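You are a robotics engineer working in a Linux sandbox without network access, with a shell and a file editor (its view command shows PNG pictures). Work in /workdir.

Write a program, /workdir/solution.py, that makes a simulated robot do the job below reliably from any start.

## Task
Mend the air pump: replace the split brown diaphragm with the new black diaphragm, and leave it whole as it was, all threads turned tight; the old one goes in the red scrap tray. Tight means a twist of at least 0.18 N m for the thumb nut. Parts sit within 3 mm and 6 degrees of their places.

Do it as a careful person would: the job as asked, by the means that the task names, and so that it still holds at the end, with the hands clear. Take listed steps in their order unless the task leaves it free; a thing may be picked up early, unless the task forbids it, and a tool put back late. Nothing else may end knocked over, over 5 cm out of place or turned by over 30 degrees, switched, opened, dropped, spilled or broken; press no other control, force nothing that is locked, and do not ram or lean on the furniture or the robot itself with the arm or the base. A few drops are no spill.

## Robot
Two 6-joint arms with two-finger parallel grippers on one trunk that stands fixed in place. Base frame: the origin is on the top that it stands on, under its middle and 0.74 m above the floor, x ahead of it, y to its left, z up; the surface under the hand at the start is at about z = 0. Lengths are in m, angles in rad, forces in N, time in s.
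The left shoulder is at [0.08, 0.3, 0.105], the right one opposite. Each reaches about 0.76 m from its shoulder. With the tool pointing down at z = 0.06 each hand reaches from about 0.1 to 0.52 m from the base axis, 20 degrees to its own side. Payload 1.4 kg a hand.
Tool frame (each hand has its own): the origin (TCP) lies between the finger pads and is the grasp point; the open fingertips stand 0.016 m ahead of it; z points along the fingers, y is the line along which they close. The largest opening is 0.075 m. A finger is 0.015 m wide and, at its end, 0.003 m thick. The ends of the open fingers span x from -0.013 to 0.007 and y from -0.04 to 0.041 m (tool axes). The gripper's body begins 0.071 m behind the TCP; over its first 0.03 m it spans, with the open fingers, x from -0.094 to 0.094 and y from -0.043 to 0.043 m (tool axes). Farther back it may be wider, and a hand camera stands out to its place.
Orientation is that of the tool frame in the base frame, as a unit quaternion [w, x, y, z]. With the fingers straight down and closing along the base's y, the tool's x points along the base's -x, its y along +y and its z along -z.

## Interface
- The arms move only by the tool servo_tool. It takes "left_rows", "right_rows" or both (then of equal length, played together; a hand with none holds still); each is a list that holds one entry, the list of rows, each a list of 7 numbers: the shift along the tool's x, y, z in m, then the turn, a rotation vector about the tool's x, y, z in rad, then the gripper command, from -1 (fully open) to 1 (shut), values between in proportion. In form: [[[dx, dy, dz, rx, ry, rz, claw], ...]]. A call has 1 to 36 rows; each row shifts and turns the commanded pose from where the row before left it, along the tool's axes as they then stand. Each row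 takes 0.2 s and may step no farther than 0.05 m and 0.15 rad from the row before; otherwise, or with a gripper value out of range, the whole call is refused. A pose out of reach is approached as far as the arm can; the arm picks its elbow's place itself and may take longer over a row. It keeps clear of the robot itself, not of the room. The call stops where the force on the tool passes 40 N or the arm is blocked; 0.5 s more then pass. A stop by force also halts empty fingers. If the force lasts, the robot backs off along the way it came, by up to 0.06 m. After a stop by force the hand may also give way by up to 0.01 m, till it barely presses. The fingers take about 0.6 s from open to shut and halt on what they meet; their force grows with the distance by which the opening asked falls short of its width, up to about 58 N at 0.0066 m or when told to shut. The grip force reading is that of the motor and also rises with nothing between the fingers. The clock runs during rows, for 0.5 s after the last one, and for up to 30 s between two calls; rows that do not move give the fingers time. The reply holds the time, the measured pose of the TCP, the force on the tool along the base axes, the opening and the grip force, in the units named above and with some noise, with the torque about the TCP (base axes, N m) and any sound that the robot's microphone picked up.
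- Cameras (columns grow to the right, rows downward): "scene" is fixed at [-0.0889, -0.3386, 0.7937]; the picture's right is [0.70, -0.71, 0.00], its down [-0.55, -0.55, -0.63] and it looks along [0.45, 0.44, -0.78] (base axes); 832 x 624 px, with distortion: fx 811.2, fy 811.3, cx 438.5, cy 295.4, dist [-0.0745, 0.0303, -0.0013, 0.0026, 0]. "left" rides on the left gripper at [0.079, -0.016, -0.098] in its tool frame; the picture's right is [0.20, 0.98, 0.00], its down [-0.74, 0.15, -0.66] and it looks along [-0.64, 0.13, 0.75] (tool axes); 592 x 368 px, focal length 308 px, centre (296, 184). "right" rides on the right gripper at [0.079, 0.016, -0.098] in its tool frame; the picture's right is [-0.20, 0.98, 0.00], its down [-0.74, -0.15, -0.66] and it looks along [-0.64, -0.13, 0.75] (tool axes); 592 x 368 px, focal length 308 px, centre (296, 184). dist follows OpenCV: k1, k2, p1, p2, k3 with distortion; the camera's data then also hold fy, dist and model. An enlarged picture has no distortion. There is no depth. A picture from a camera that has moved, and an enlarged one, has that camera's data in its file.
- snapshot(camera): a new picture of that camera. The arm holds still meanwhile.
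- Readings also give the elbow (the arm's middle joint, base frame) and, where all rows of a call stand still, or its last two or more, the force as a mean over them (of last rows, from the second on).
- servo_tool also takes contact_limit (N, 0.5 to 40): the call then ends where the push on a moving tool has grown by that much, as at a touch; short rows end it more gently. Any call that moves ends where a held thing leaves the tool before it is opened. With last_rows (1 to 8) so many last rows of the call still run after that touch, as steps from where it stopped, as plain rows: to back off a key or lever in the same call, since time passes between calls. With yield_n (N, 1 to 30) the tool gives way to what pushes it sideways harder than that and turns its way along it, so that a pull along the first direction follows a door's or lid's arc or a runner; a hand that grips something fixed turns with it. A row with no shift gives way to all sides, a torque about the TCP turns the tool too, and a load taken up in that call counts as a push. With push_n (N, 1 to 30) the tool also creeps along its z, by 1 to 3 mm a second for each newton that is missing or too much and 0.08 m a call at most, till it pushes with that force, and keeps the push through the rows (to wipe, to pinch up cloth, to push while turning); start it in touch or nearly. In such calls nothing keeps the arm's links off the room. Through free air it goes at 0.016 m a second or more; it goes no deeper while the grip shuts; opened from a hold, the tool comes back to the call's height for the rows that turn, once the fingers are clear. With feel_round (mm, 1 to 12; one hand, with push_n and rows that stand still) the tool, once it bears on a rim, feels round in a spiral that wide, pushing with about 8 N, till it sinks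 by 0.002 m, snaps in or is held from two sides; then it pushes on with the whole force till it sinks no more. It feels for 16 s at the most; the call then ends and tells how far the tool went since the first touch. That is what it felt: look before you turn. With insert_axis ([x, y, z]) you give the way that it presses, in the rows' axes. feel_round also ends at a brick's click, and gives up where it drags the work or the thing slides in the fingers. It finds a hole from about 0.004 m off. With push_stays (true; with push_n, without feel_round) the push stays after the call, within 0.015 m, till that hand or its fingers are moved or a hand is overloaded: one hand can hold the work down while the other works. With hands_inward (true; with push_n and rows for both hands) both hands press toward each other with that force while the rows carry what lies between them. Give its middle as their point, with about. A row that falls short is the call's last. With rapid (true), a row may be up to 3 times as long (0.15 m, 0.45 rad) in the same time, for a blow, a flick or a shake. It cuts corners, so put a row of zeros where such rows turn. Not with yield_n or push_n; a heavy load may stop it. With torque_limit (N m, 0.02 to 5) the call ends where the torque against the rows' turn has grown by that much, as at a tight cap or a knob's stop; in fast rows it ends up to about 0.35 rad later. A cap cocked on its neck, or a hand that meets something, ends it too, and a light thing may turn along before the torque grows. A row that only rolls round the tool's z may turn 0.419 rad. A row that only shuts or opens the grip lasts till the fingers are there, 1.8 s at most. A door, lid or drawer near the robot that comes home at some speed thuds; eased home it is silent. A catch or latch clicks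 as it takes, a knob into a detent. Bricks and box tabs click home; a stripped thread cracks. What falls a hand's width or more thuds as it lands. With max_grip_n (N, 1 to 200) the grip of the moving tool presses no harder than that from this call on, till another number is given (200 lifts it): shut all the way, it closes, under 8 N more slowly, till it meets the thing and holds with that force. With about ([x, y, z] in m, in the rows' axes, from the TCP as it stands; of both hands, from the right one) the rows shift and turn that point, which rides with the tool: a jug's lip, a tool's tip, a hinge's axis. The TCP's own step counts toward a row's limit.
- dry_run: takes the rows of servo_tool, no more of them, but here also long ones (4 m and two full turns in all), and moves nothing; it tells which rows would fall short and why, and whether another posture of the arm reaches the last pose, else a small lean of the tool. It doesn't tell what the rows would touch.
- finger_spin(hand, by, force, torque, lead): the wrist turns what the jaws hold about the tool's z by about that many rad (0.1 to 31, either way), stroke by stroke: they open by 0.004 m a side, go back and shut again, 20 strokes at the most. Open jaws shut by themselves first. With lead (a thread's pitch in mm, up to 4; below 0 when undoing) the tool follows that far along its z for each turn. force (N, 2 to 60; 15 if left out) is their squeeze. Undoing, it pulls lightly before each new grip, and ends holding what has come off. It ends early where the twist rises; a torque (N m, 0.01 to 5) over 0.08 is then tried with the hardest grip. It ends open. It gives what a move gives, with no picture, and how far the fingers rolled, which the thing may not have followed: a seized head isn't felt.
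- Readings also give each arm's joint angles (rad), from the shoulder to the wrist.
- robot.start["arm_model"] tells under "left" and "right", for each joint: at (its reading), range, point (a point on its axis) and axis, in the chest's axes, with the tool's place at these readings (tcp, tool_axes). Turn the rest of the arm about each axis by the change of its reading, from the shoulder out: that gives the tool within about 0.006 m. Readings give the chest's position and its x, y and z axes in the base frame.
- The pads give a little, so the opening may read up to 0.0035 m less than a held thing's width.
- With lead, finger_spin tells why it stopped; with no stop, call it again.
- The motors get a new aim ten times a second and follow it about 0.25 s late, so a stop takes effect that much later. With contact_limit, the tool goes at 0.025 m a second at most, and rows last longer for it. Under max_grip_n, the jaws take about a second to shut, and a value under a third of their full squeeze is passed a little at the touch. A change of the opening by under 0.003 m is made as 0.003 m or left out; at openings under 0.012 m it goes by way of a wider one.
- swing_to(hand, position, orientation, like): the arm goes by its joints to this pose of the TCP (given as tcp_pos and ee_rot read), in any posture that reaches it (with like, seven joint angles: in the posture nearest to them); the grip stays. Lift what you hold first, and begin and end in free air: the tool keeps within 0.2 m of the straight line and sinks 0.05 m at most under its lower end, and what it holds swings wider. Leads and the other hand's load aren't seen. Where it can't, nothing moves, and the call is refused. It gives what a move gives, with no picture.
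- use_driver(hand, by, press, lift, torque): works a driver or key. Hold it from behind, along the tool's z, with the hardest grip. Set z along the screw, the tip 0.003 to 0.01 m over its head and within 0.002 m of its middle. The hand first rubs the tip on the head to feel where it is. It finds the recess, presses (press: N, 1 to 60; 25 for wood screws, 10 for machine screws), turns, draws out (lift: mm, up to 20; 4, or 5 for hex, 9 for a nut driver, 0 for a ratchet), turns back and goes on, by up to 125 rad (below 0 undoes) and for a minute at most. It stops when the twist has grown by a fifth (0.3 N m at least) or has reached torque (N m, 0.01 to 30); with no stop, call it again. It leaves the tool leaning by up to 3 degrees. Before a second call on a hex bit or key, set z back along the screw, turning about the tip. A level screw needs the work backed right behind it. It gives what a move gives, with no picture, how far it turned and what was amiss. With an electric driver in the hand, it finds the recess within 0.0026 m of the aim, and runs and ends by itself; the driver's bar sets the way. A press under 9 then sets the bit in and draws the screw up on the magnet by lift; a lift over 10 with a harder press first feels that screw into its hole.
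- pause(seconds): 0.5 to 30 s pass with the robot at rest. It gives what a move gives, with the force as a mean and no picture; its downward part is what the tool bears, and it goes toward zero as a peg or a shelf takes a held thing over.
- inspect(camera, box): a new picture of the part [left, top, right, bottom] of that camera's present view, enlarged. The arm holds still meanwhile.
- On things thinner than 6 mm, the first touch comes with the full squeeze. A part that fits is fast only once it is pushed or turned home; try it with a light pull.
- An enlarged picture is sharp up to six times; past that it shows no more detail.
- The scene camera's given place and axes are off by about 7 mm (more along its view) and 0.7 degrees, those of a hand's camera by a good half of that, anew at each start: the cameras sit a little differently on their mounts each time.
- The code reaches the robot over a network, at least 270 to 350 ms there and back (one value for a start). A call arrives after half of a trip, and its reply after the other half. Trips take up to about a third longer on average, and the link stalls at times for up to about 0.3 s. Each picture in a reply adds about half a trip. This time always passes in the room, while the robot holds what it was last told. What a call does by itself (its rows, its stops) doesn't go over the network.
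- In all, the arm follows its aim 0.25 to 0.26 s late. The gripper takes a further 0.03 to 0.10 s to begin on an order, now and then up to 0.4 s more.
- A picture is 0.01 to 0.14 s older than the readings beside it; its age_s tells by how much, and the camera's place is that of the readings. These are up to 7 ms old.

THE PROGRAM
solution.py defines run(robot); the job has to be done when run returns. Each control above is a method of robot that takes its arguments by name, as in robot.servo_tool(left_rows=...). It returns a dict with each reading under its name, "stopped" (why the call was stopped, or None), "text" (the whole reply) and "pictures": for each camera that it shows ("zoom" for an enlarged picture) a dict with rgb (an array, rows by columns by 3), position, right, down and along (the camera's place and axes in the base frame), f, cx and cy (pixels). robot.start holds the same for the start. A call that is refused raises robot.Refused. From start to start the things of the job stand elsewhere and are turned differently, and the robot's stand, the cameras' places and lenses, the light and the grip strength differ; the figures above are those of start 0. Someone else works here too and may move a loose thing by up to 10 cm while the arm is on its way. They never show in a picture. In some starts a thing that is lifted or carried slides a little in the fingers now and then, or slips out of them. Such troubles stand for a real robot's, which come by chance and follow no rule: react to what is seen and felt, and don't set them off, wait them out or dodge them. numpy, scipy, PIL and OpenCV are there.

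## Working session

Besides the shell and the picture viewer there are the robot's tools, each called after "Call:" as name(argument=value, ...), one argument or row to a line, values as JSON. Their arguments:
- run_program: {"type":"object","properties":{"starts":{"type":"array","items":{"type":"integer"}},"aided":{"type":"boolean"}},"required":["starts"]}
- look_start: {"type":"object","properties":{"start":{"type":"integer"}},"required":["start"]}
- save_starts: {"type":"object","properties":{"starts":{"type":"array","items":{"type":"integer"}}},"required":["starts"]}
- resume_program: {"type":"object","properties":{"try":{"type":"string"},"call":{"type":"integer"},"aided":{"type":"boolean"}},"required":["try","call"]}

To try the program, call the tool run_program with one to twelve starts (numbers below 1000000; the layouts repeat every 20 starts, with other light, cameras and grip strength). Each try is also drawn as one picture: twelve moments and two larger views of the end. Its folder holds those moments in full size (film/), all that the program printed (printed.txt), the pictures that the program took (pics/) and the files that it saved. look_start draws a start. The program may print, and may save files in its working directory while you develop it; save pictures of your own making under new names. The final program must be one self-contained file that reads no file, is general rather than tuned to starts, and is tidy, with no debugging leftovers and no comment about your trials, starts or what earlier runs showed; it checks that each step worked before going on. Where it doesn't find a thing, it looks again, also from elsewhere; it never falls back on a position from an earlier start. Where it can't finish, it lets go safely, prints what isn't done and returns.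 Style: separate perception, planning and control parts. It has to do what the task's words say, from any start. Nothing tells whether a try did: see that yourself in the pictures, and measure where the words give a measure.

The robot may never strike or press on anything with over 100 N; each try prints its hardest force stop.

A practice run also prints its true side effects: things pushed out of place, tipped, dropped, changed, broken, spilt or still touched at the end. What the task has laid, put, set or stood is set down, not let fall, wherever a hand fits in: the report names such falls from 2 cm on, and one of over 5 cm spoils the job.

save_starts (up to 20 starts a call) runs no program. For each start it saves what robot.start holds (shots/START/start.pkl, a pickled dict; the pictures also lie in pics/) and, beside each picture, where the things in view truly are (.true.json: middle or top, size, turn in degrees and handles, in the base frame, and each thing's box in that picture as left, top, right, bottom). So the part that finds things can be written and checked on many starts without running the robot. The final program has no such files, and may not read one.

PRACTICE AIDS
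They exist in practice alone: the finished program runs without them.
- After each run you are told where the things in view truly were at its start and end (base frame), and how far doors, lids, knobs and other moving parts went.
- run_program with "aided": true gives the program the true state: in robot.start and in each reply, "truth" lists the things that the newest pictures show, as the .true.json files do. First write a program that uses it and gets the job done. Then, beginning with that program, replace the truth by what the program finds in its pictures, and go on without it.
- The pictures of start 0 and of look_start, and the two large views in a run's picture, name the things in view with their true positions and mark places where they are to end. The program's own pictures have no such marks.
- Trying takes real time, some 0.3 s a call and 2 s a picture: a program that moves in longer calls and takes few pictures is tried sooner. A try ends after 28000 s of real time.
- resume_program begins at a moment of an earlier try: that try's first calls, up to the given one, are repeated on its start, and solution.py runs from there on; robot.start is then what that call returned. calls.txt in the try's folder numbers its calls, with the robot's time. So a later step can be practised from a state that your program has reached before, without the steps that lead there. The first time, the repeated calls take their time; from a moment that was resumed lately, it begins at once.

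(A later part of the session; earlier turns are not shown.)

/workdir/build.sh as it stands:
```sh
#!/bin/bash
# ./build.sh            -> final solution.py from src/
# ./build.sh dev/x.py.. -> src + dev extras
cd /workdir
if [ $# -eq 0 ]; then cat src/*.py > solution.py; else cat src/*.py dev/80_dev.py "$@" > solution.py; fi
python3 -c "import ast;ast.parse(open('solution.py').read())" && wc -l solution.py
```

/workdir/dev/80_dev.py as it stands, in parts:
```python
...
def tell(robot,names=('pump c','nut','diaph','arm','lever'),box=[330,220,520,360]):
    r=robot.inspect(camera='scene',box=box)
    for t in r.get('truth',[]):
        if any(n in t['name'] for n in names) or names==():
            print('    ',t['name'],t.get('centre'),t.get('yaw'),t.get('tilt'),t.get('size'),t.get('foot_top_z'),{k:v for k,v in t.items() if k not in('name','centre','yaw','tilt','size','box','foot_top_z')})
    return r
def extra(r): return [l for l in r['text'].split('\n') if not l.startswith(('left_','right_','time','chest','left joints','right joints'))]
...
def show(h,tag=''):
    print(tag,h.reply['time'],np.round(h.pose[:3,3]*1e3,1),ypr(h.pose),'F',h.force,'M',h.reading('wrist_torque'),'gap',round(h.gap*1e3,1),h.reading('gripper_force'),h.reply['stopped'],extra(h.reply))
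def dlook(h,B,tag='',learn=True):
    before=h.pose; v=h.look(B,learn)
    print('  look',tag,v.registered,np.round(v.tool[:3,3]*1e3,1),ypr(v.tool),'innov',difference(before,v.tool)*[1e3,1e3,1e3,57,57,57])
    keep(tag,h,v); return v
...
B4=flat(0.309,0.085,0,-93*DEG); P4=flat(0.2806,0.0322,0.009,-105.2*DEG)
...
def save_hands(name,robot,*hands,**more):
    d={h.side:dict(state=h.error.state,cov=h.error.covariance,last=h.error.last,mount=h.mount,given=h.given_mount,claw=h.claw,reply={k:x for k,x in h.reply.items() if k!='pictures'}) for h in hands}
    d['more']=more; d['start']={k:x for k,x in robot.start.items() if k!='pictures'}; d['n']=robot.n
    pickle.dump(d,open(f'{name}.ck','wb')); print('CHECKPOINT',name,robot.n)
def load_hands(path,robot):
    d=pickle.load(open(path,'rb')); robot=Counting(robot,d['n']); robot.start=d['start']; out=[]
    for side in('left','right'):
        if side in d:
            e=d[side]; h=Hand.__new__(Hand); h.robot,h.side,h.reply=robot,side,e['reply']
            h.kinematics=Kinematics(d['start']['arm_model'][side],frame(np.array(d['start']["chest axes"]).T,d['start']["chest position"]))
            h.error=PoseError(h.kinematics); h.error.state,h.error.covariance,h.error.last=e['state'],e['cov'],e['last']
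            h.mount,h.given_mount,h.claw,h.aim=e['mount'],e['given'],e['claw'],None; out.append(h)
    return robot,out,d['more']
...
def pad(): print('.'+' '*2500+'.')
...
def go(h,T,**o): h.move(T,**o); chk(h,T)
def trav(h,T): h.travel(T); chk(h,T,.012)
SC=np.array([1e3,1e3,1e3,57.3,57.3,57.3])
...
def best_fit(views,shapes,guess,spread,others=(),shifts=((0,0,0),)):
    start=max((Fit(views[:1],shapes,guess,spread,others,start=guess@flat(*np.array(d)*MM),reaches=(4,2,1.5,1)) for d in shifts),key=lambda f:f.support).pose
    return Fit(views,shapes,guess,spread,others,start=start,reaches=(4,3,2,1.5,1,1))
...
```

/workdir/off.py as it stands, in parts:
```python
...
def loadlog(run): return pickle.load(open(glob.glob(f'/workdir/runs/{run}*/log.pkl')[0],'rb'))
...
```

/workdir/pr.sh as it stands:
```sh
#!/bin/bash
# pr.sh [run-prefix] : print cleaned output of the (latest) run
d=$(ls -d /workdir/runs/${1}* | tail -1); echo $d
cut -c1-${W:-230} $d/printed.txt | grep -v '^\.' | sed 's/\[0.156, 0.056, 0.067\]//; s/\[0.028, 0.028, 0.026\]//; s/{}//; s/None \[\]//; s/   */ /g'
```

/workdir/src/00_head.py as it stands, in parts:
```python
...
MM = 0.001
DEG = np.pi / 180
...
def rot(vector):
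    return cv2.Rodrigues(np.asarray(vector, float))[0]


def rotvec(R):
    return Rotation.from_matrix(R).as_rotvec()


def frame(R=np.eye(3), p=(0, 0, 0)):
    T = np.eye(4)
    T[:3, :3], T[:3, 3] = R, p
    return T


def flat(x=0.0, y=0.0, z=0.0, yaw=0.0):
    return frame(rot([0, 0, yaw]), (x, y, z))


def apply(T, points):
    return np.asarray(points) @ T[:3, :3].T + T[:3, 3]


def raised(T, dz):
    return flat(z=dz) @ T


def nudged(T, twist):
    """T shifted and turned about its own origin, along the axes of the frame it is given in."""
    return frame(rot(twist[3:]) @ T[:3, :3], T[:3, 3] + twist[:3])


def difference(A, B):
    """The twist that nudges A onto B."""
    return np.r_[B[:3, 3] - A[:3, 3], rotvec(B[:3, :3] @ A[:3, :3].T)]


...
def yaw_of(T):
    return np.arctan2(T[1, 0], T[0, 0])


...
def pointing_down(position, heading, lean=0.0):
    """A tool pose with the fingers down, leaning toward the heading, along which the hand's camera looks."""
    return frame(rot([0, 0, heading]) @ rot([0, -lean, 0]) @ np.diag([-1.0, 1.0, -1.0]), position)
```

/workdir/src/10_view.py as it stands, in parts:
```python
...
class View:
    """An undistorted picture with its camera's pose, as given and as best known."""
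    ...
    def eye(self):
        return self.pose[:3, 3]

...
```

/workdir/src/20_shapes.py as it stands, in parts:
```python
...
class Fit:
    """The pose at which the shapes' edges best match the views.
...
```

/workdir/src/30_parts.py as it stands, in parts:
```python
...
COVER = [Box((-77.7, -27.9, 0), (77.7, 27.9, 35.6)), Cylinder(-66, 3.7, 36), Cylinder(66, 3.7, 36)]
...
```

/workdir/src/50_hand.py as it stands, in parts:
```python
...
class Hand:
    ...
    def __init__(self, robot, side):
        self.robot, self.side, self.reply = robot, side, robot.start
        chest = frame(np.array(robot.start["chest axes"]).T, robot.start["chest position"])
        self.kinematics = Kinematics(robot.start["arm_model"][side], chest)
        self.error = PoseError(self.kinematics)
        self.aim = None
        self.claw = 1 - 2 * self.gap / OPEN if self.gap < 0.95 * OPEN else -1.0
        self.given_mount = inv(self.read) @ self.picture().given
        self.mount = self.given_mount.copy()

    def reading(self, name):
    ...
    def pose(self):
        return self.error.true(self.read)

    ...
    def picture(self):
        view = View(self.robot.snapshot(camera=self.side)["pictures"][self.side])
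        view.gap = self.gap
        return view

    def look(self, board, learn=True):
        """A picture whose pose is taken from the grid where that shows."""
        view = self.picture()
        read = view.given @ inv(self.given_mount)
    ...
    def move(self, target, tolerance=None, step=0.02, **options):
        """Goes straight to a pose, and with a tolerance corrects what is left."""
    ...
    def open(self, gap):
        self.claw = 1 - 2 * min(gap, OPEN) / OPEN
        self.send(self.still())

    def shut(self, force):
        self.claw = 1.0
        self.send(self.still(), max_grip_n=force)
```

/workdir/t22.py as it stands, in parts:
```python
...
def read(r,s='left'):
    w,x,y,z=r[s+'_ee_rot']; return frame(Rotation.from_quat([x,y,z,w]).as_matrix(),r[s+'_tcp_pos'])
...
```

```bash
cd /workdir; cat dev/e2.py dev/e3.py dev/e7.py dev/e10.py dev/e11.py dev/e12.py; cat off.py t15.py t16.py
```

```text
def run(robot):
    robot,(L,),_=load_hands('/workdir/runs/010_start4/k10.ck',robot); B=B4
    P=L.pose; L.move(raised(P,.025),step=.005); show(L,'lifted'); v=dlook(L,B,'nut held'); dzoom(L,v,[200,120,420,290],'nut held'); tell(robot,('nut','chassis'))
    G=pointing_down([.33,.21,.12],yaw_of(P)+np.pi); L.move(G); v=dlook(L,B,'carry')
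    G=raised(G,-.12+.009+.0207+.004); L.move(G,tolerance=.001); v=dlook(L,B,'low'); L.move(raised(G,-.008),contact_limit=3,step=.002); show(L,'down')
    L.open(.045); L.move(raised(G,.09)); tell(robot,('nut',),box=[200,200,520,400])
    nut=apply(P4,[.066,0,0]); az=np.arctan2(nut[1]-.3,nut[0]-.06); lean=8*DEG
    for yw in (90,0,-95):
        L.move(pointing_down([nut[0],nut[1],.118],az+yw*DEG,lean),step=.04); dlook(L,B,f'y{yw}')
    S=100*DEG
    L.open(.040)
    for k in range(12):
        n=(25,13,13,13,9,9,9,9,9,9,9,9)[k]
        G=pointing_down([nut[0],nut[1],.0875+k*.00055],az-S,lean)
        L.move(G)
        L.shut(30)
        P=L.pose; t=L.reply['time']
        def arc(P,a,n,dz):
            reads=[L.read]+[L.error.read(raised(about(nut,UP*a*u)@P,dz*u)) for u in np.linspace(0,1,n+1)[1:]]
            return [[*(inv(a)@b)[:3,3],*rotvec((inv(a)@b)[:3,:3]),L.claw] for a,b in zip(reads,reads[1:])]
        L.send(arc(P,2*S,n,.00055),rapid=n<25); show(L,f'turned {k}')
        if k==11: break
        L.open(.040); r=robot.inspect(camera='scene',box=[350,240,520,330])
        t=truth(r,'nut')[1]; c=truth(r,'chassis')[0]; print('    ',t['centre'],t['yaw'],t['tilt'],t['foot_top_z'],c['centre'],c['yaw'])
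        L.send(arc(L.pose,-2*S,n,0),rapid=n<25); show(L,'back')
    save_hands('nut2',robot,L)
    print('.'+' '*2500+'.')
def run(robot):
    robot,(L,),_=load_hands('/workdir/runs/011_start4/nut2.ck',robot); B=B4
    P=L.pose; L.move(raised(P,.025),step=.005); show(L,'lifted')
    G=pointing_down([.33,.28,.12],41*DEG,8*DEG); L.move(G); v=dlook(L,B,'carry')
    G=raised(G,-.12+.009+.0217+.004); L.move(G,tolerance=.001); L.move(raised(G,-.008),contact_limit=3,step=.002); show(L,'down')
    L.open(.075); L.move(raised(G,.09)); tell(robot,('nut',),box=[200,200,520,400])
    P=flat(.281,.032,.009,-105.5*DEG); hd=yaw_of(P)
    G=pointing_down([.281,.032,.12],hd); L.move(G); v=dlook(L,B,'cover')
    G=raised(G,-.06); L.move(G,tolerance=.001); v=dlook(L,B,'cover low'); L.move(G,tolerance=.001); show(L,'at cover'); L.shut(20); show(L,'shut')
    P1=L.pose
    for dz in(.004,.01,.02,.04,.062):
        L.move(raised(P1,dz),step=.004); show(L,'up'); tell(robot,('pump','arm','lever','diaph'))
    v=dlook(L,B,'cover held')
    G=pointing_down([.40,.17,.122],-90*DEG); L.move(G); v=dlook(L,B,'carry'); tell(robot,(),box=[330,220,520,360])
    G=raised(G,-.122+.038+.004); L.move(G,tolerance=.001); L.move(raised(G,-.01),contact_limit=3,step=.002); show(L,'down')
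    L.open(.075); L.move(raised(G,.085))
    save_hands('open',robot,L)
    for hd,back in((-105,.0),(-15,.0),(45,0),(-160,0)):
        u=np.array([np.cos(hd*DEG),np.sin(hd*DEG),0])
        L.move(pointing_down(np.array([.281,.032,.11])+u*.035,hd*DEG)); v=dlook(L,B,f'open{hd}')
        c=v.project(apply(P,[0,0,.04])); dzoom(L,v,[max(c[0]-148,0),max(c[1]-92,0),c[0]+148,min(c[1]+92,368)],f'open{hd}')
    print('.'+' '*2500+'.')
def azimuth(h,p): return np.arctan2(*(p-h.kinematics.base)[1::-1])
def holdpose(h,P,x,y,a,lean,roll):
    p=apply(P,np.array([x,y,22])*MM)
    R=pointing_down([0,0,0],azimuth(h,p)+a*DEG,lean*DEG)[:3,:3]@rot([0,0,roll*DEG])
    tips=np.array([(x_,y_,16) for x_ in(-4.5,5.5) for y_ in(-3,3)])*MM@R.T
    return frame(R,p-np.r_[tips.mean(0)[:2],tips[:,2].min()])
def jmove(h,T,**o):
    k=h.kinematics; q0=k.inverse(h.read)[0]; q1=h.joints(T); n=int(np.abs(q1-q0).max()/.08)+2
    reads=[k.forward(q0+(q1-q0)*u) for u in np.arange(1,n+1)/n]
    print('  jmove zmin',min(apply(r,gripper(0,h.side).points)[:,2].min() for r in reads))
    return h.send(h.rows(reads),**o)
def run(robot):
    robot,(L,),_=load_hands('/workdir/runs/013_start4/old.ck',robot); B=B4; L.mount[:3,3]=MOUNT4['left']
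    L.error=PoseError(L.kinematics); v=dlook(L,B,'pre')
    P=flat(.281,.032,.009,-105.6*DEG); c=apply(P,[-.012,0,.042])
    G=pointing_down(c,azimuth(L,c)-50*DEG)
    L.travel(pointing_down([.30,.27,.13],-30*DEG)); v=dlook(L,B,'pre')
    R=hand4(robot,'right'); R.travel(pointing_down([.30,-.13,.125],45*DEG)); dlook(R,B,'r0')
    R.claw=1.; H=holdpose(R,P,-34,-18,-60,55,-70); print('hold',H[:3,3],R.joints(H),R.room(H))
    jmove(R,raised(H,.07)); show(R,'above'); dlook(R,B,'r1'); tell(robot,('chassis',),box=[250,150,650,450])
    R.move(raised(H,.015)); dlook(R,B,'r2'); R.move(raised(H,.006),tolerance=.001); dlook(R,B,'r3'); show(R,'near')
    save_hands('held',robot,L,R); L.travel(raised(G,.07)); show(L,'above');v=dlook(L,B,'pre'); L.move(G,tolerance=.001); v=dlook(L,B,'old low'); L.move(G,tolerance=.001); show(L,'at'); tell(robot,('chassis',),box=[250,150,650,450])
    save_hands('both',robot,L,R)
    if norm(difference(L.pose,G)[:3])>.004: return print('.'+' '*2500+'.')
    down=R.pose[:3,:3].T@-UP
    R.send(R.still(15),push_n=25,insert_axis=list(down),push_stays=True); show(R,'press'); dlook(R,B,'r4',learn=False); tell(robot,('chassis','split'))
    v=dlook(L,B,'old low'); L.shut(40); show(L,'shut'); 
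    save_hands('grip',robot,L,R)
    for i in range(10):
        L.send([[0,0,-.001,0,0,0,1]]*3); show(L,'up'); R.reply=L.reply; print('   R',R.force,np.round(R.pose[:3,3]*1e3,1)); tell(robot,('chassis','split'))
    print('.'+' '*2500+'.')
K=np.array([80,80,80,10,10,10.])
def jac(h):
    q=h.kinematics.inverse(h.read)[0]; axes,points,T=h.kinematics.chain(q)
    return q,np.r_[np.cross(axes,T[:3,3]-points).T,axes.T]
class Spring:
    def __init__(s,h,point=np.zeros(3)):
        s.h=h; s.q,s.J=jac(h); s.cmd=h.kinematics.forward(s.q); s.arm=h.read[:3,:3]@point; h.send(s.h.still(3)); s.t0=s.tau(); s.q0=jac(h)[0]
    def tau(s): return -jac(s.h)[1].T@np.r_[s.h.force,s.h.reading('wrist_torque')]
    def set(s,F,M=(0,0,0),tag=''):
        h=s.h; dq=s.J.T@np.r_[F,np.cross(s.arm,F)+M]/K; new=h.kinematics.forward(s.q+dq)
        h.send(h.rows(between(s.cmd,new,.004,.03),start=s.cmd)+h.still(4)); s.cmd=new; show(h,f'{tag}{np.round(F)}')
        e=dq-(jac(h)[0]-s.q0); print('      dq',np.round(e*1e3),'tau',s.tau()-s.t0,'K',np.round((s.tau()-s.t0)/e))
def run(robot):
    robot,(L,R),_=load_hands('/workdir/runs/017_start4/both.ck',robot); B=B4
    R.reply=L.reply
    R.move(raised(R.pose,-.012),step=.001,contact_limit=2); show(R,'touch')
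    S=Spring(R,np.array([0,0,.016]))
    for f in(4,8,12,16,12): S.set(np.array([0,0,-f]),tag='R')
    dlook(R,B,'r4',learn=False); tell(robot,('chassis','split'))
    L.shut(40); show(L,'shut'); S2=Spring(L)
    for f in(-4,-8,-12,0): S2.set(np.array([0,0,f]),tag='L')
    for f in range(2,16):
        S2.set(np.array([0,0,f]),tag='L'); tell(robot,('chassis','split'))
        if 'pop' in L.reply['text'] or L.pose[2,3]>.056: break
    S.set(np.zeros(3),tag='R')
    save_hands('popped',robot,L,R)
    pad()
def run(robot):
    robot,(L,R),_=load_hands('/workdir/runs/021_start4/new.ck',robot); B=B4; FL=np.diag([-1.,1,-1])
    P=flat(.2808,.0328,.009,-105.45*DEG)
    seat=flat(-.012,0,.022,7.5*DEG)
    P,grasp=insert(L,B,P,CHASSIS+BOSS,DIAPHRAGM,frame(FL,[0,0,.019]),seat,.009,.014,(16,16),26,'dia'); tip=grasp[:3,3]
    tell(robot,('chassis','new'))
    if (L.pose@grasp)[2,3]>.0392: return pad()
    for f in(3,5,7,9,12,15,18,21,25):
        L.exert(-f*UP,point=tip); show(L,f'F{f}')
        if extra(L.reply): tell(robot,('chassis','new'))
    tell(robot,('chassis','new'))
    L.relax(); show(L,'relaxed'); v=dlook(L,B,'seated'); L.open(.045); go(L,raised(L.pose,.05)); v=dlook(L,B,'new on'); zoomat(L,v,(P@seat)[:3,3],'new on',100); tell(robot,('chassis','new'))
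    Lv=flat(.269,.197,.009,-89*DEG); L.open(.034)
    G=pointing_down(apply(Lv,[.03,0,.10]),-90*DEG); G=pointing_down(apply(Lv,[0,0,.10]),-90*DEG); trav(L,G); v=dlook(L,B,'lever'); z=L.close_up(v,corners(Lv,(55,14),0,10)); keep('leverz',L,z)
    f=Fit([v,z],LEVER,Lv,[2*MM,2*MM,0,0,0,.03]); Lv=f.pose; print('lever',Lv[:3,3]*1e3,yaw_of(Lv)/DEG,f.support)
    G=pointing_down(apply(Lv,[.015,0,.0175]),yaw_of(Lv)); go(L,raised(G,.02)); v=dlook(L,B,'lever mid'); go(L,G,tolerance=.001); L.shut(20); show(L,'shut'); v=dlook(L,B,'lever gripped')
    grasp=inv(v.tool)@Lv; go(L,raised(G,.09)); v=dlook(L,B,'lever held')
    trav(L,pointing_down(apply(P,[.012,0,.10]),yaw_of(P)))
    save_hands('lever',robot,L,R,P=P,grasp=grasp)
    seat=flat(-.003,0,.038); pump=CHASSIS+[Cylinder(-12,13.9,22,34),Cylinder(-12,2.5,34,47)]
    P,grasp=insert(L,B,P,pump,LEVER,grasp,seat,.011,.012,(52,12),10,'lev',.03)
    tell(robot,('chassis','new','arm'))
    if (L.pose@grasp)[2,3]>.0565: return pad()
    L.move(raised(P@seat,-.001)@inv(grasp),step=.002); show(L,'lever down'); v=dlook(L,B,'lever down'); L.open(.034); go(L,raised(L.pose,.05)); v=dlook(L,B,'lever on'); tell(robot,('chassis','new','arm'))
    save_hands('leveron',robot,L,R,P=P)
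    pad()
def run(robot):
    robot,(L,R),more=load_hands('/workdir/runs/023_start4/leveron.ck',robot); rec=[]
    aim=L.read
    def to(d,n=1,still=0,tag=''):
        nonlocal aim
        new=nudged(aim,np.r_[np.array(d)*MM,0,0,0]); L.send(L.rows([nudged(aim,np.r_[np.array(d)*MM*(k+1)/n,0,0,0]) for k in range(n)],aim)+L.still(still)); aim=new
        rec.append((tag,aim,L.read,L.force,L.reading('wrist_torque'),L.reading('joint angles'))); print(tag,d,difference(aim,L.read)*SC,L.force)
    for i in range(5): to([0,0,0],tag='still')
    for i in range(3): to([0,0,0],still=8,tag='long')
    for ax in range(3):
        for s in[1]*4+[-1]*8+[1]*4: to(np.eye(3)[ax]*s*.7,tag='step')
    for i in range(3):
        to([0,0,12],3,tag='up'); to([0,0,-12],12,tag='down slow'); to([0,0,0],still=4,tag='wait')
    pickle.dump(rec,open('rec.pkl','wb')); pad()
import glob,pickle,json,sys,time
exec(''.join(open(f).read() for f in sorted(glob.glob('/workdir/src/*.py')))+open('/workdir/dev/80_dev.py').read())
def loadlog(run): return pickle.load(open(glob.glob(f'/workdir/runs/{run}*/log.pkl')[0],'rb'))
def mkview(e):
    T=e['given']; v=View(dict(f=e['f'],cx=e['centre'][0]+.5,cy=e['centre'][1]+.5,rgb=e['rgb'],right=T[:3,0],down=T[:3,1],along=T[:3,2],position=T[:3,3])); v.pose=e['pose'].copy(); v.registered=e['registered']; v.tool=v.pose@inv(e['mount']); return v
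def canvas(v,sc=2): return cv2.resize(v.rgb[:,:,::-1],None,fx=sc,fy=sc,interpolation=cv2.INTER_CUBIC)
def dots(im,uv,col,sc=2,r=10):
    for u in uv:
        if np.abs(u).max()<5000: cv2.circle(im,tuple(int(x) for x in((u+.5)*sc-.5)*16),r,col,-1,cv2.LINE_AA,4)
def drawgrid(im,v,B,sc=2):
    P=[[x,y,.009] for x in np.arange(-.28,.281,.04) for y in np.arange(-.145,.145,.004)]+[[x,y,.009] for y in np.arange(-.115,.13,.04) for x in np.arange(-.3,.3,.004)]
    dots(im,v.project(apply(B,P)),(255,0,255),sc,9)
def tile(ims,cols,out):
    h=max(i.shape[0] for i in ims); w=max(i.shape[1] for i in ims); M=np.zeros(((len(ims)+cols-1)//cols*h,cols*w,3),np.uint8)
    for k,i in enumerate(ims): M[k//cols*h:k//cols*h+i.shape[0],k%cols*w:k%cols*w+i.shape[1]]=i
    cv2.imwrite(out,M)
def drawfit(im,v,shapes,T,sc=2,others=()):
    P,uv,n=outline(v,shapes,T,others); d,q=nearest_edges(v,uv,n,1.); ok=(np.abs(d)<1.2)&(q>.3)
    dots(im,uv[ok],(0,255,0),sc); dots(im,uv[~ok],(0,0,255),sc); return im
def paramfit(x0,sig,build,reaches=(4,3,2,1.5,1,1,1)):
    """build(x)-> list of (view,shapes,T,others); fits params by edge distance"""
    x=np.array(x0,float); sig=np.array(sig,float)
    for reach in reaches:
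        H=np.diag(sig**-2.); g=-(x-x0)/sig**2; base=build(x); pert=[build(x+np.eye(len(x))[k]*sig[k]*1e-4) for k in range(len(x))]
        for j,(v,sh,T,oth) in enumerate(base):
            eye=apply(inv(T),v.eye); step=max(3*norm(eye)/v.f,.0004)*1.0137
            def pts(v,sh,T):
                eye=apply(inv(T),v.eye); e=[e for s in sh for e in s.edges(eye,step)]; return [np.vstack(c) for c in zip(*e)]
            P,D=pts(v,sh,T); keep=visible(v,apply(T,P),oth)&~hidden(P,eye,sh); P,D=P[keep],D[keep]
            uv=v.project(apply(T,P)); a=v.project(apply(T,P+1e-4*D))-uv; a/=norm(a,axis=1,keepdims=True)+1e-12; n=a[:,::-1]*[-1,1]
            d,q=nearest_edges(v,uv,n,reach); J=np.zeros((len(P),len(x)))
            for k in range(len(x)):
                v2,s2,T2,_=pert[k][j]; P2=pts(v2,s2,T2)[0]
                if len(P2)==len(keep): J[:,k]=((v2.project(apply(T2,P2[keep]))-uv)*n).sum(1)/(sig[k]*1e-4)
            J[np.abs(J*sig).max(1)>3000]=0
            w=J.T*q/(1+(d/reach)**2)**2/4; H+=w@J; g+=w@d
        x=x+np.linalg.solve(H,g)
    return x,np.sqrt(np.diag(inv(H)))
def reposed(v,T): w=copy(v); w.pose=T; return w
exec(open('off.py').read())
np.set_printoptions(precision=2,suppress=True,linewidth=200)
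class Fake:
    def __init__(s,start): s.start=start
    def snapshot(s,camera): return {'pictures':{camera:s.start['pictures'][camera]}}
def things(s):
    d={}
    for c in('left','right','scene'):
        for t in json.load(open(f'shots/{s}/pics/000_{c}.true.json'))['things']: d[t['name']]=t
    return d
INNER=[Cylinder(-66,3,22,67),Cylinder(66,3,22,67),Cylinder(-44,6,22,38),Cylinder(-44,3,38,49),Box((22,-19,22),(52,19,30)),Box((27,-10,30),(47,10,34))]
OLD=[Cylinder(-12,14,22,36),Cylinder(-12,2.6,36,48)]
inner=Solid(INNER); full=Solid(INNER+OLD+[Box((-78,-28,0),(78,28,18))])
def azimuth(h,p): return np.arctan2(*(p-h.kinematics.base)[1::-1])
def holds(h,P):
    out=[]; g=gripper(0,h.side)
    for x,y,z in[(12,0,22),(12,-17,22),(12,17,22),(-34,-18,22),(-34,18,22),(37,0,34),(-48,-18,22),(-48,18,22),(60,-17,22),(60,17,22)]:
        c=np.array([28*x+22*12,28*y])/12; res=12*norm(np.maximum(np.abs(c)-[78,28],0))*MM; p=apply(P,np.array([x,y,z])*MM)
        for a,lean,roll in product(range(-60,61,20),(25,40,55,68),(-100,-70,-35,0,35,70,100)):
            R=pointing_down([0,0,0],azimuth(h,p)+a*DEG,lean*DEG)[:3,:3]@rot([0,0,roll*DEG])
            tips=np.array([(x_,y_,16) for x_ in(-4.5,5.5) for y_ in(-3,3)])*MM@R.T
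            T=frame(R,p-np.r_[tips.mean(0)[:2],tips[:,2].min()])
            if apply(T,g.points)[:,2].min()<.018 or h.room(T)<0.05 or h.room(raised(T,.05))<0: continue
            c=headroom(g,T,[(full,P)])
            if c>.002: out.append((res,c,(x,y,a,lean,roll),T))
    return out
def pulls(h,P):
    out=[]; p=apply(P,[-.012,0,.042]); g=gripper(38,h.side)
    for a,lean in product(range(-110,111,20),(-8,0,8,16,24)):
        T=pointing_down(p,azimuth(h,p)+a*DEG,lean*DEG)
        if h.room(T)<0 or h.room(raised(T,.055))<0: continue
        c=headroom(g,T,[(inner,P)])
        if c>.002: out.append((c,(a,lean),T))
    return out
if __name__=='__main__':
  for s in (0,1,4,5,7,9,12,13,16,17,19):
    f=Fake(pickle.load(open(f'shots/{s}/start.pkl','rb'))); H={k:Hand(f,k) for k in('left','right')}; c=things(s)['air pump chassis']; P=flat(*c['centre'][:2],.009,c['yaw']*DEG)
    for a,b in(('left','right'),('right','left')):
        t=time.time(); pu=pulls(H[a],P)
        if not pu: continue
        ho=holds(H[b],P); best={}
        for res,c,k,T in ho:
            if k[:2] in best and best[k[:2]][0]>12: continue
            for c2,k2,T2 in pu:
                d=clearance(gripper(0,b),T,gripper(38,a),T2)
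                if d*1e3>best.get(k[:2],[0])[0]: best[k[:2]]=(round(d*1e3,1),k[2:],k2,round(res,2))
        print(s,a,len(pu),len(ho),round(time.time()-t),{k:v for k,v in best.items() if v[0]>3})
__name__='x'
exec(open('t15.py').read())
s=4
f=Fake(pickle.load(open(f'shots/{s}/start.pkl','rb'))); H={k:Hand(f,k) for k in('left','right')}; P=flat(.281,.032,.009,-105.6*DEG)
for a,b in(('left','right'),('right','left')):
    t=time.time(); pu=pulls(H[a],P)
    ho=holds(H[b],P); res=[]
    for r,c,k,T in ho:
        for c2,k2,T2 in pu:
            d=clearance(gripper(0,b),T,gripper(38,a),T2)
            if min(d,c,c2)>.003: res.append((round(min(d,c,c2)*1e3,1),round(d*1e3,1),round(c*1e3,1),round(c2*1e3,1),k,k2,round(r,2)))
    print(a,len(pu),len(ho),len(res),time.time()-t)
    seen={}
    for x in sorted(res,reverse=True):
        seen.setdefault(x[4][:2],[]).append(x)
    for k,v in seen.items():
        for x in v[:3]: print('  ',x)
```

View /workdir/start0/pics/000_scene.png

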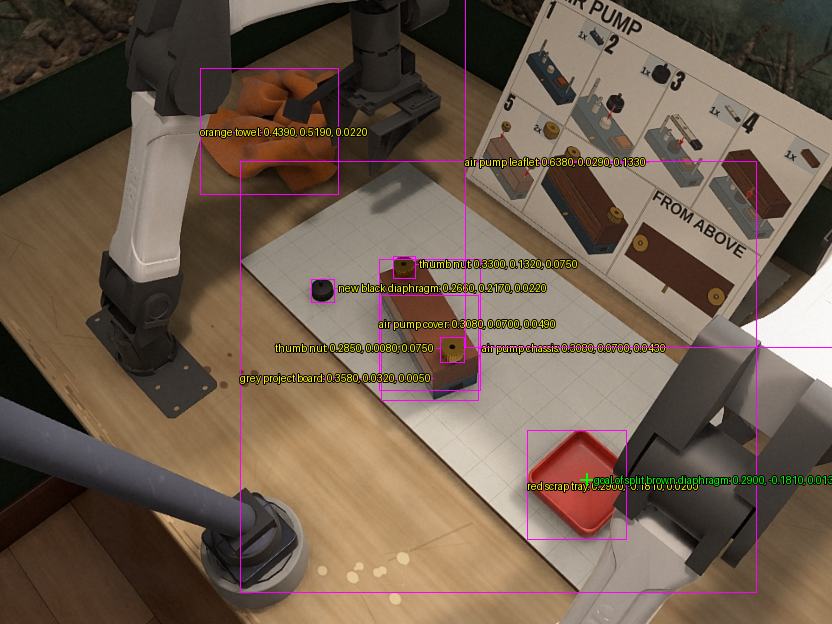

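```bash
cd /workdir; cat shots/4/pics/*scene*.true.json | head -c 3500; ls shots/4 shots/4/pics; nproc; free -g
```

```text
{"time_s": 0.0, "things": [{"name": "air pump chassis", "centre": [0.281, 0.032, 0.043], "size": [0.156, 0.056, 0.067], "yaw": -105.0, "tilt": 0, "foot_top_z": [0.009, 0.076], "box": [369, 271, 485, 329]}, {"name": "air pump cover", "centre": [0.281, 0.032, 0.049], "size": [0.156, 0.056, 0.036], "yaw": -105.0, "tilt": 0, "foot_top_z": [0.031, 0.067], "box": [365, 252, 491, 326]}, {"name": "new black diaphragm", "centre": [0.191, 0.235, 0.022], "size": [0.028, 0.028, 0.026], "yaw": -74.0, "tilt": 0, "foot_top_z": [0.009, 0.035], "box": [268, 350, 290, 371]}, {"name": "thumb nut", "centre": [0.298, 0.095, 0.075], "size": [0.026, 0.026, 0.016], "yaw": -105.0, "tilt": 0, "foot_top_z": [0.067, 0.083], "box": [369, 262, 389, 283]}, {"name": "thumb nut", "centre": [0.264, -0.032, 0.075], "size": [0.026, 0.026, 0.016], "yaw": -105.0, "tilt": 0, "foot_top_z": [0.067, 0.083], "box": [467, 287, 487, 309]}, {"name": "scrap", "top": [0.238, -0.127, 0.013], "size": [0.084, 0.084], "yaw": -93.0}, {"name": "grey project board", "centre": [0.309, 0.085, 0.005], "size": [0.6, 0.29, 0.009], "yaw": -93.0, "tilt": 0, "foot_top_z": [0.0, 0.009], "box": [177, 170, 605, 391]}, {"name": "red scrap tray", "centre": [0.238, -0.127, 0.02], "size": [0.09, 0.09, 0.022], "yaw": -93.0, "tilt": 0, "foot_top_z": [0.009, 0.031], "box": [511, 290, 579, 359]}, {"name": "air pump leaflet", "centre": [0.583, 0.093, 0.133], "size": [0.42, 0.193, 0.265], "yaw": -90.0, "tilt": 0, "foot_top_z": [0.0, 0.265], "box": [190, -47, 555, 160]}, {"name": "orange towel", "centre": [0.389, 0.569, 0.022], "corners": [[0.279, 0.634, 0.005], [0.308, 0.441, 0.005], [0.484, 0.543, 0.034], [0.405, 0.696, 0.016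]], "top_z": 0.075, "own_corners": [[0.479, 0.58, 0.003], [0.396, 0.669, 0.003], [0.305, 0.68, 0.022], [0.308, 0.441, 0.005]], "lies_open": 0.3, "box": [-8, 147, 93, 309]}, {"name": "cream laundry basket", "centre": [0.54, -0.635, 0.045], "size": [0.36, 0.28, 0.09], "yaw": 90.0, "tilt": 0, "foot_top_z": [0.0, 0.09], "box": [772, 6, 889, 214]}, {"name": "teal t-shirt", "centre": [0.544, -0.658, 0.046], "corners": [[0.431, -0.596, 0.007], [0.481, -0.75, 0.047], [0.653, -0.725, 0.023], [0.61, -0.511, 0.011]], "top_z": 0.132, "own_corners": [[0.662, -0.655, 0.007], [0.533, -0.676, 0.005], [0.63, -0.528, 0.006], [0.622, -0.722, 0.005]], "lies_open": 0.13, "neck": [0.428, -0.627, 0.007], "box": [806, 46, 889, 192]}]}shots/4:
pics
start.pkl

shots/4/pics:
000_left.json
000_left.png
000_left.true.json
000_right.json
000_right.png
000_right.true.json
000_scene.json
000_scene.png
000_scene.true.json
2
               total        used        free      shared  buff/cache   available
Mem:               3           0           3           0           0           3
Swap:              0           0           0
```

```bash
cd /workdir; cat > t23.py <<'E'
exec(open('off.py').read())
for s in range(6):
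    st=pickle.load(open(f'shots/{s}/start.pkl','rb'))
    for side in('left','right'):
        w,x,y,z=st[side+'_ee_rot']; T=frame(Rotation.from_quat([x,y,z,w]).as_matrix(),st[side+'_tcp_pos'])
        M=inv(T)@View(st['pictures'][side]).given
        print(s,side,M[:3,3]*1e3,rotvec(M[:3,:3])/DEG,st[side+'_tcp_pos'],st[side+'_ee_rot'])
print({k:v for k,v in st['pictures']['left'].items() if k!='rgb'})
log=loadlog('023')
for e in log:
    if e['tag'].endswith('z'): continue
    r=e['reply']; side=e['side']; w,x,y,z=r[side+'_ee_rot']; T=frame(Rotation.from_quat([x,y,z,w]).as_matrix(),r[side+'_tcp_pos']); M=inv(T)@e['given']
    print(e['tag'],M[:3,3]*1e3,rotvec(M[:3,:3])/DEG)
E
python3 t23.py
```

```text
0 left [ 78.72 -16.15 -96.68] [-34.43 -28.    74.65] [0.3979, 0.2966, 0.1166] [-0.01, 0.001, 1.0, -0.002]
0 right [ 77.7   16.1  -98.73] [-29.52 -36.32  96.85] [0.3972, -0.2971, 0.1237] [-0.016, 0.0, 1.0, 0.001]
1 left [ 78.82 -16.84 -96.43] [-34.49 -27.91  74.63] [0.3983, 0.2969, 0.1101] [-0.009, 0.001, 1.0, -0.002]
1 right [ 78.9   17.8  -99.11] [-29.51 -36.19  96.81] [0.3989, -0.2972, 0.1188] [-0.013, 0.0, 1.0, 0.002]
2 left [ 78.41 -17.05 -96.88] [-34.3  -27.88  74.71] [0.3962, 0.2968, 0.114] [-0.014, 0.001, 1.0, -0.002]
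2 right [ 79.67  16.46 -98.94] [-29.45 -36.26  96.8 ] [0.3982, -0.2967, 0.1205] [-0.014, -0.001, 1.0, 0.002]
3 left [ 78.82 -17.05 -96.88] [-34.54 -27.94  74.72] [0.3982, 0.2968, 0.1176] [-0.01, 0.001, 1.0, -0.002]
3 right [ 79.47  17.06 -98.99] [-29.61 -36.18  96.85] [0.3976, -0.2966, 0.1205] [-0.015, -0.001, 1.0, 0.002]
4 left [ 78.13 -16.29 -96.74] [-34.4  -28.13  74.63] [0.3952, 0.2966, 0.1139] [-0.017, 0.0, 1.0, -0.002]
4 right [ 79.23  15.14 -98.87] [-29.52 -36.3   96.81] [0.3985, -0.2975, 0.1205] [-0.013, 0.001, 1.0, 0.0]
5 left [ 78.86 -15.79 -96.34] [-34.34 -27.81  74.81] [0.399, 0.297, 0.1206] [-0.007, 0.0, 1.0, -0.002]
5 right [ 77.08  16.45 -98.98] [-29.35 -36.04  96.93] [0.395, -0.2966, 0.123] [-0.019, -0.001, 1.0, 0.002]
{'position': array([0.32, 0.28, 0.22]), 'right': array([-0.2 ,  0.98,  0.  ]), 'down': array([0.75, 0.15, 0.64]), 'along': array([ 0.63,  0.13, -0.76]), 'f': 307.9, 'cx': 296.0, 'cy': 184.0, 'age_s': 0.028}
dia0 [ 78.43 -15.6  -96.89] [-34.48 -27.94  74.73]
dia1 [ 78.65 -16.01 -96.76] [-34.47 -27.93  74.74]
dia2 [ 78.48 -15.94 -96.64] [-34.51 -27.9   74.75]
seated [ 78.65 -15.96 -96.47] [-34.47 -27.91  74.8 ]
new on [ 78.19 -15.88 -96.45] [-34.46 -27.97  74.69]
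lever [ 78.45 -15.75 -96.56] [-34.48 -27.91  74.69]
lever mid [ 78.42 -15.43 -96.98] [-34.31 -27.88  74.7 ]
lever gripped [ 79.03 -15.45 -96.57] [-34.5  -27.94  74.65]
lever held [ 78.22 -15.72 -96.7 ] [-34.5  -27.86  74.65]
lev0 [ 78.64 -15.78 -96.65] [-34.47 -28.01  74.67]
lev1 [ 78.57 -15.9  -96.38] [-34.45 -27.89  74.77]
lev2 [ 78.48 -15.87 -96.62] [-34.47 -27.9   74.72]
lever down [ 78.92 -15.77 -96.5 ] [-34.45 -28.03  74.69]
lever on [ 78.67 -15.68 -96.69] [-34.51 -27.91  74.74]
```

```bash
cd /workdir; python3 - <<'E'
import re
p='src/50_hand.py'; s=open(p).read()
s=s.replace("""        self.given_mount = inv(self.read) @ self.picture().given
        self.mount = self.given_mount.copy()
""","""        self.given_mount, self.looks = inv(self.read) @ View(robot.start["pictures"][side]).given, 1
        self.mount = self.given_mount.copy()
""")
s=s.replace("""        view.gap = self.gap
        return view
""","""        view.gap = self.gap
        self.looks += 1
        scatter = difference(self.given_mount, inv(self.read) @ view.given)
        self.given_mount = nudged(self.given_mount, np.clip(scatter, -0.002, 0.002) / min(self.looks, 20))
        return view
""")
open(p,'w').write(s)
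p='dev/80_dev.py'; s=open(p).read()
s=s.replace("h.mount,h.given_mount,h.claw,h.aim=e['mount'],e['given'],e['claw'],None;","h.mount,h.given_mount,h.claw,h.aim,h.looks=e['mount'],e['given'],e['claw'],None,e.get('looks',1);")
s=s.replace("claw=h.claw,reply","claw=h.claw,looks=h.looks,reply")
open(p,'w').write(s)
E
cat > dev/e13.py <<'E'
def run(robot):
    robot,(L,R),more=load_hands('/workdir/runs/023_start4/leveron.ck',robot); B=B4; P=more['P']
    L.given_mount=frame(rot(np.array([-34.48,-27.93,74.72])*DEG),np.array([78.55,-15.8,-96.65])*MM); L.looks=14
    C=flat(.401,.170,.009,-90*DEG); L.open(.075)
    trav(L,pointing_down(apply(C,[0,0,.11]),-90*DEG)); v=dlook(L,B,'cover')
    f=best_fit([v],COVER,C,[3*MM,3*MM,0,0,0,.03]); C=f.pose; print('cover',C[:3,3]*1e3,yaw_of(C)/DEG,f.support,f.sigma*SC); tell(robot,('cover','nut'),box=[200,150,520,400])
    G=pointing_down(apply(C,[0,0,.029]),yaw_of(C)); go(L,raised(G,.03)); v=dlook(L,B,'cover mid'); go(L,G,tolerance=.001); L.shut(20); show(L,'shut'); v=dlook(L,B,'cover gripped')
    f=Fit([v],COVER,C,[1*MM,2*MM,0,0,0,.03]); print('cover',f.pose[:3,3]*1e3,yaw_of(f.pose)/DEG,f.support,f.sigma*SC); tell(robot,('cover',),box=[200,150,520,400])
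    grasp=inv(v.tool)@f.pose; go(L,raised(G,.09)); v=dlook(L,B,'cover held')
    seat=flat(0,0,.022); trav(L,raised(P@seat,.062)@inv(grasp))
    save_hands('cover',robot,L,R,P=P,grasp=grasp)
    for k,dz in enumerate((.055,.047,.04,.025,.016,.012,.009,.006,.003,0,-.002)):
        L.move(raised(P@seat,dz)@inv(grasp),step=.002,tolerance=.0008 if k==0 else None); v=dlook(L,B,f'c{k}')
        held=v.tool@grasp; f=Fit([v],COVER,held,[1*MM,.3*MM,1*MM,.003,.02,.005]); print('   held',difference(np.eye(4),inv(held)@f.pose)*SC,round(f.support,2),f.sigma*SC)
        if k==0: grasp=inv(v.tool)@f.pose
        print('   OFF',dz,difference(np.eye(4),inv(P@seat)@f.pose)*SC,L.force,extra(L.reply)); tell(robot,('cover','chassis'))
        if (f.pose[2,3]-.031)-dz>.006: return pad()
    L.open(.075); go(L,raised(L.pose,.06)); tell(robot,('cover','chassis')); v=dlook(L,B,'cover on')
    save_hands('coveron',robot,L,R,P=P)
    pad()
E
./build.sh dev/e13.py
```

```text
911 solution.py
```

Call:
resume_program(
  try="023_start4",
  call=437,
  aided=true,
)

```text
start 4: the program ran to its end; ended at 799 s after 53 calls; force stops 0; side effects: none; picture: runs/025_start4/film.png
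truly, at the start (base frame, m): air pump chassis middle [0.281, 0.032, 0.043], turned -105.0 degrees; air pump cover middle [0.281, 0.032, 0.049], turned -105.0 degrees; new black diaphragm middle [0.191, 0.235, 0.022], turned -74.0 degrees; thumb nut middle [0.298, 0.095, 0.075], turned -105.0 degrees; thumb nut middle [0.264, -0.032, 0.075], turned -105.0 degrees; scrap top [0.238, -0.127, 0.013], turned -93.0 degrees; grey project board middle [0.309, 0.085, 0.005], turned -93.0 degrees; red scrap tray middle [0.238, -0.127, 0.02], turned -93.0 degrees; air pump leaflet middle [0.583, 0.093, 0.133], turned -90.0 degrees; orange towel middle [0.389, 0.569, 0.022], its own corners [[0.479, 0.58, 0.003], [0.396, 0.669, 0.003], [0.305, 0.68, 0.022], [0.308, 0.441, 0.005]], 30% lying open; cream laundry basket middle [0.54, -0.635, 0.045], turned 90.0 degrees; teal t-shirt middle [0.544, -0.658, 0.046], its own corners (two of the hem, then the upper outer ends) [[0.662, -0.655, 0.007], [0.533, -0.676, 0.005], [0.63, -0.528, 0.006], [0.622, -0.722, 0.005]], the middle of its top edge [0.428, -0.627, 0.007], 13% lying open
truly, at the end (base frame, m): air pump chassis middle [0.281, 0.032, 0.043], turned -106.0 degrees; air pump cover middle [0.281, 0.032, 0.049], turned -106.0 degrees; thumb nut middle [0.331, 0.209, 0.017], turned 88.0 degrees; thumb nut middle [0.332, 0.279, 0.017], turned 116.0 degrees; split brown diaphragm middle [0.242, -0.133, 0.026], turned -81.0 degrees; scrap top [0.238, -0.127, 0.013], turned -93.0 degrees; grey project board middle [0.309, 0.084, 0.005], turned -93.0 degrees; red scrap tray middle [0.238, -0.127, 0.02], turned -93.0 degrees; air pump leaflet middle [0.583, 0.093, 0.133], turned -90.0 degrees; folded teal t-shirt middle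 [0.146, -0.664, 0.009], turned -91.0 degrees; folded teal t-shirt middle [0.129, -0.669, 0.029], turned -89.0 degrees; cream laundry basket middle [0.54, -0.635, 0.045], turned 90.0 degrees; teal t-shirt middle [0.544, -0.658, 0.046], its own corners (two of the hem, then the upper outer ends) [[0.662, -0.655, 0.007], [0.533, -0.676, 0.005], [0.63, -0.528, 0.006], [0.622, -0.722, 0.005]], the middle of its top edge [0.428, -0.627, 0.007], 13% lying open
                                                                                                                                                                                                                                                                                                                                                                                                                                                                                                                                                                                                                                                                                                                                                                                                                                                                                                                                                                                                                                                                                                                                                                                                                                                                                                                                                                                                                                                                                                                                                                                                                                                                                                                                                                                                                                                                                                                                                                                                                     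                                                                                                                                                                                                                                                                                                                                                                                                                                                                                                                                                                             .
```

```bash
cd /workdir; ./pr.sh
```

```text
/workdir/runs/025_start4
 look cover True [401.5 170.3 118.9] [-90.1 -0.5 0.1] innov [ 1.55 1.81 -0.56 0.09 -0.04 0.22]
cover [400.22 170.26 9. ] -90.15612538573934 0.9792535956942844 [0.41 0.14 0. 0. 0. 0.21]
 air pump cover [0.401, 0.17, 0.027] -90.0 0 [0.156, 0.056, 0.036] [0.009, 0.045] 
 thumb nut [0.331, 0.209, 0.017] 88.0 0 [0.026, 0.026, 0.016] [0.009, 0.025] 
 thumb nut [0.332, 0.279, 0.017] 116.0 0 [0.026, 0.026, 0.016] [0.009, 0.025] 
 look cover mid True [402.1 170.1 70.4] [-90.1 -0.3 -0.2] innov [-0.27 -0.1 -0.09 0.03 0.01 -0.08]
shut 754.6 [400.3 171.6 37.1] [-90.1 0.3 0.2] F [ 0.7 -0.5 0. ] M [-0.03 0.05 0.04] gap 55.8 16.7 
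 look cover gripped True [400.1 171.4 36.7] [-89.9 0.2 0.4] innov [-0.15 -0.15 -0.45 -0.09 -0.17 0.18]
cover [399.95 170.16 9. ] -90.06706588386218 0.9545009684314386 [0.26 0.1 0. 0. 0. 0.11]
 air pump cover [0.401, 0.169, 0.027] -90.0 0 [0.156, 0.056, 0.036] [0.009, 0.045] 
 look cover held True [400.8 170.2 126.2] [-90.2 -0. -0.4] innov [ 0.81 -0.29 -0.15 0.05 0.15 -0.22]
CHECKPOINT cover 450
 look c0 True [281.2 33.9 113.3] [-105.2 0.2 0.2] innov [ 0.49 -0.02 0.13 -0.08 -0.03 -0.09]
 held [ 0.6 0.01 -0.34 -0.01 0.01 0. ] 0.94 [0.31 0.12 0.21 0.16 0.17 0.1 ]
 OFF 0.055 [ 0.45 -0.03 54.32 -0.18 0.08 0.07] [-0.1 0.8 -1.5] []
 air pump chassis [0.281, 0.032, 0.043] -106.0 0 [0.009, 0.076] 
 air pump cover [0.281, 0.031, 0.103] -105.0 0 [0.156, 0.056, 0.036] [0.085, 0.121] 
 look c1 True [282.9 34.5 106.9] [-105.5 0.2 0.3] innov [ 0. 0.4 0.13 0.06 -0.06 -0. ]
 held [ 0.43 0.03 -0.11 -0.01 0.11 0.03] 0.97 [0.3 0.12 0.2 0.16 0.17 0.1 ]
 OFF 0.047 [-0.08 1.51 47.8 -0.11 0.17 -0.19] [-0.2 -0.1 -1.1] []
 air pump chassis [0.281, 0.032, 0.043] -106.0 0 [0.009, 0.076] 
 air pump cover [0.283, 0.032, 0.097] -106.0 0 [0.156, 0.056, 0.036] [0.078, 0.115] 
 look c2 True [282.2 36. 98.7] [-105.2 0.1 0.6] innov [ 1.21 0.7 0.34 -0.02 -0.05 0.24]
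 held [ 0.15 0.01 -0.06 0. 0.03 -0.01] 0.97 [0.33 0.12 0.21 0.16 0.17 0.1 ]
 OFF 0.04 [-1.57 0.51 39.69 0.2 -0.03 0.06] [-1.3 3.9 -2.2] []
 air pump chassis [0.281, 0.032, 0.043] -106.0 0 [0.009, 0.076] 
 air pump cover [0.282, 0.034, 0.088] -105.0 1 [0.156, 0.056, 0.036] [0.07, 0.107] 
 look c3 True [282.4 34.6 87.6] [-105.2 -0.1 0.9] innov [ 0.35 0.92 -0.26 0.12 0.04 0.09]
 held [ 0.12 -0.02 -0.03 -0.01 0.03 -0.02] 0.94 [0.34 0.12 0.22 0.16 0.18 0.1 ]
 OFF 0.025 [-0.23 1.2 28.58 0.52 -0.27 0.13] [ 3.7 -3. 0.1] []
 air pump chassis [0.281, 0.032, 0.043] -106.0 0 [0.009, 0.076] 
 air pump cover [0.282, 0.032, 0.077] -105.0 1 [0.156, 0.056, 0.036] [0.059, 0.096] 
 look c4 True [281.6 35.3 74.6] [-105.1 0.3 0.4] innov [-0.12 0. -0.11 -0.01 0.03 0.03]
 held [ 0.05 0.01 -0.05 -0. 0.1 -0.04] 0.96 [0.34 0.12 0.22 0.16 0.19 0.1 ]
 OFF 0.016 [-0.91 0.05 15.56 0.01 0.25 0.15] [-0.2 0.6 -0.6] []
 air pump chassis [0.281, 0.032, 0.043] -106.0 0 [0.009, 0.076] 
 air pump cover [0.281, 0.033, 0.064] -105.0 0 [0.156, 0.056, 0.036] [0.046, 0.083] 
 look c5 True [281.6 34.5 72.2] [-105.1 0.2 0.6] innov [ 0.33 0.06 0.03 0.04 -0.05 0.06]
 held [ 0.26 0.02 -0.09 -0. 0.16 -0.01] 0.93 [0.3 0.12 0.22 0.16 0.18 0.1 ]
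 OFF 0.012 [ 0.09 0.39 13.14 0.13 0.24 0.19] [-1. 0.4 0.5] []
 air pump chassis [0.281, 0.032, 0.043] -106.0 0 [0.009, 0.076] 
 air pump cover [0.281, 0.032, 0.062] -105.0 0 [0.156, 0.056, 0.036] [0.044, 0.08] 
 look c6 True [280.7 34.6 66.7] [-105.4 0.4 0.3] innov [-0.42 -0.29 -0.31 0.03 -0.03 -0.06]
 held [ 0.1 0.02 -0.11 -0.02 0.16 -0.02] 0.9 [0.34 0.12 0.23 0.16 0.19 0.1 ]
 OFF 0.009 [-0.06 -0.75 7.58 -0.17 0.44 -0.06] [-0.1 0.5 -1.9] []
 air pump chassis [0.281, 0.032, 0.043] -106.0 0 [0.009, 0.076] 
 air pump cover [0.281, 0.032, 0.057] -106.0 0 [0.156, 0.056, 0.036] [0.038, 0.075] 
 look c7 True [281. 34. 64.2] [-105.4 0.5 0.3] innov [-0.09 0.62 -0.77 0.14 0.1 -0.03]
 held [ 0.27 0.02 -0.12 -0.01 0.21 0.01] 0.88 [0.3 0.12 0.22 0.16 0.18 0.1 ]
 OFF 0.006 [ 0.59 -0.25 5.12 -0.18 0.52 -0.03] [ 2.9 -3.3 0.2] []
 air pump chassis [0.281, 0.032, 0.043] -106.0 0 [0.009, 0.076] 
 air pump cover [0.281, 0.032, 0.054] -106.0 0 [0.156, 0.056, 0.036] [0.036, 0.073] 
 look c8 True [280.4 33.8 60.1] [-105.5 0.2 0.2] innov [-0.5 -0.45 0.24 -0.04 0.01 -0.17]
 held [-0.01 0.01 -0.14 -0.02 0.17 -0.01] 0.85 [0.33 0.12 0.22 0.16 0.19 0.1 ]
 OFF 0.003 [ 0.8 -0.84 1.01 -0.26 0.22 -0.17] [-0.1 -1.3 -0.2] []
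 air pump chassis [0.281, 0.032, 0.043] -106.0 0 [0.009, 0.076] 
 air pump cover [0.28, 0.031, 0.05] -106.0 0 [0.156, 0.056, 0.036] [0.032, 0.068] 
 look c9 True [280.6 34.5 59.5] [-105.5 0. 0.4] innov [-0.28 0.11 0.01 0.01 0.02 -0.01]
 held [ 0.19 0.01 -0.12 -0.01 0.22 0.02] 0.82 [0.34 0.12 0.22 0.16 0.19 0.1 ]
 OFF 0 [ 0.38 -0.74 0.38 -0.06 0.07 -0.16] [ 0.9 -2.8 0.3] []
 air pump chassis [0.281, 0.032, 0.043] -106.0 0 [0.009, 0.076] 
 air pump cover [0.28, 0.032, 0.049] -106.0 0 [0.156, 0.056, 0.036] [0.031, 0.068] 
 look c10 True [280.6 34.5 59.3] [-105.5 0.1 0.5] innov [-0.08 0.41 0.12 -0. -0.07 0.08]
 held [ 0.23 0.02 -0.15 -0.02 0.33 0.02] 0.82 [0.35 0.12 0.23 0.16 0.19 0.1 ]
 OFF -0.002 [ 0.37 -0.7 0.14 0.04 0.25 -0.13] [ 0.8 -2.7 1.5] []
 air pump chassis [0.281, 0.032, 0.043] -106.0 0 [0.009, 0.076] 
 air pump cover [0.28, 0.032, 0.049] -106.0 0 [0.156, 0.056, 0.036] [0.031, 0.067] 
 air pump chassis [0.281, 0.032, 0.043] -106.0 0 [0.009, 0.076] 
 air pump cover [0.281, 0.032, 0.049] -106.0 0 [0.156, 0.056, 0.036] [0.031, 0.067] 
 look cover on True [280.9 35.5 114.9] [-105.4 0.2 0.5] innov [ 0.17 -0.07 -0.21 -0.07 -0.05 -0.02]
CHECKPOINT coveron 490
```

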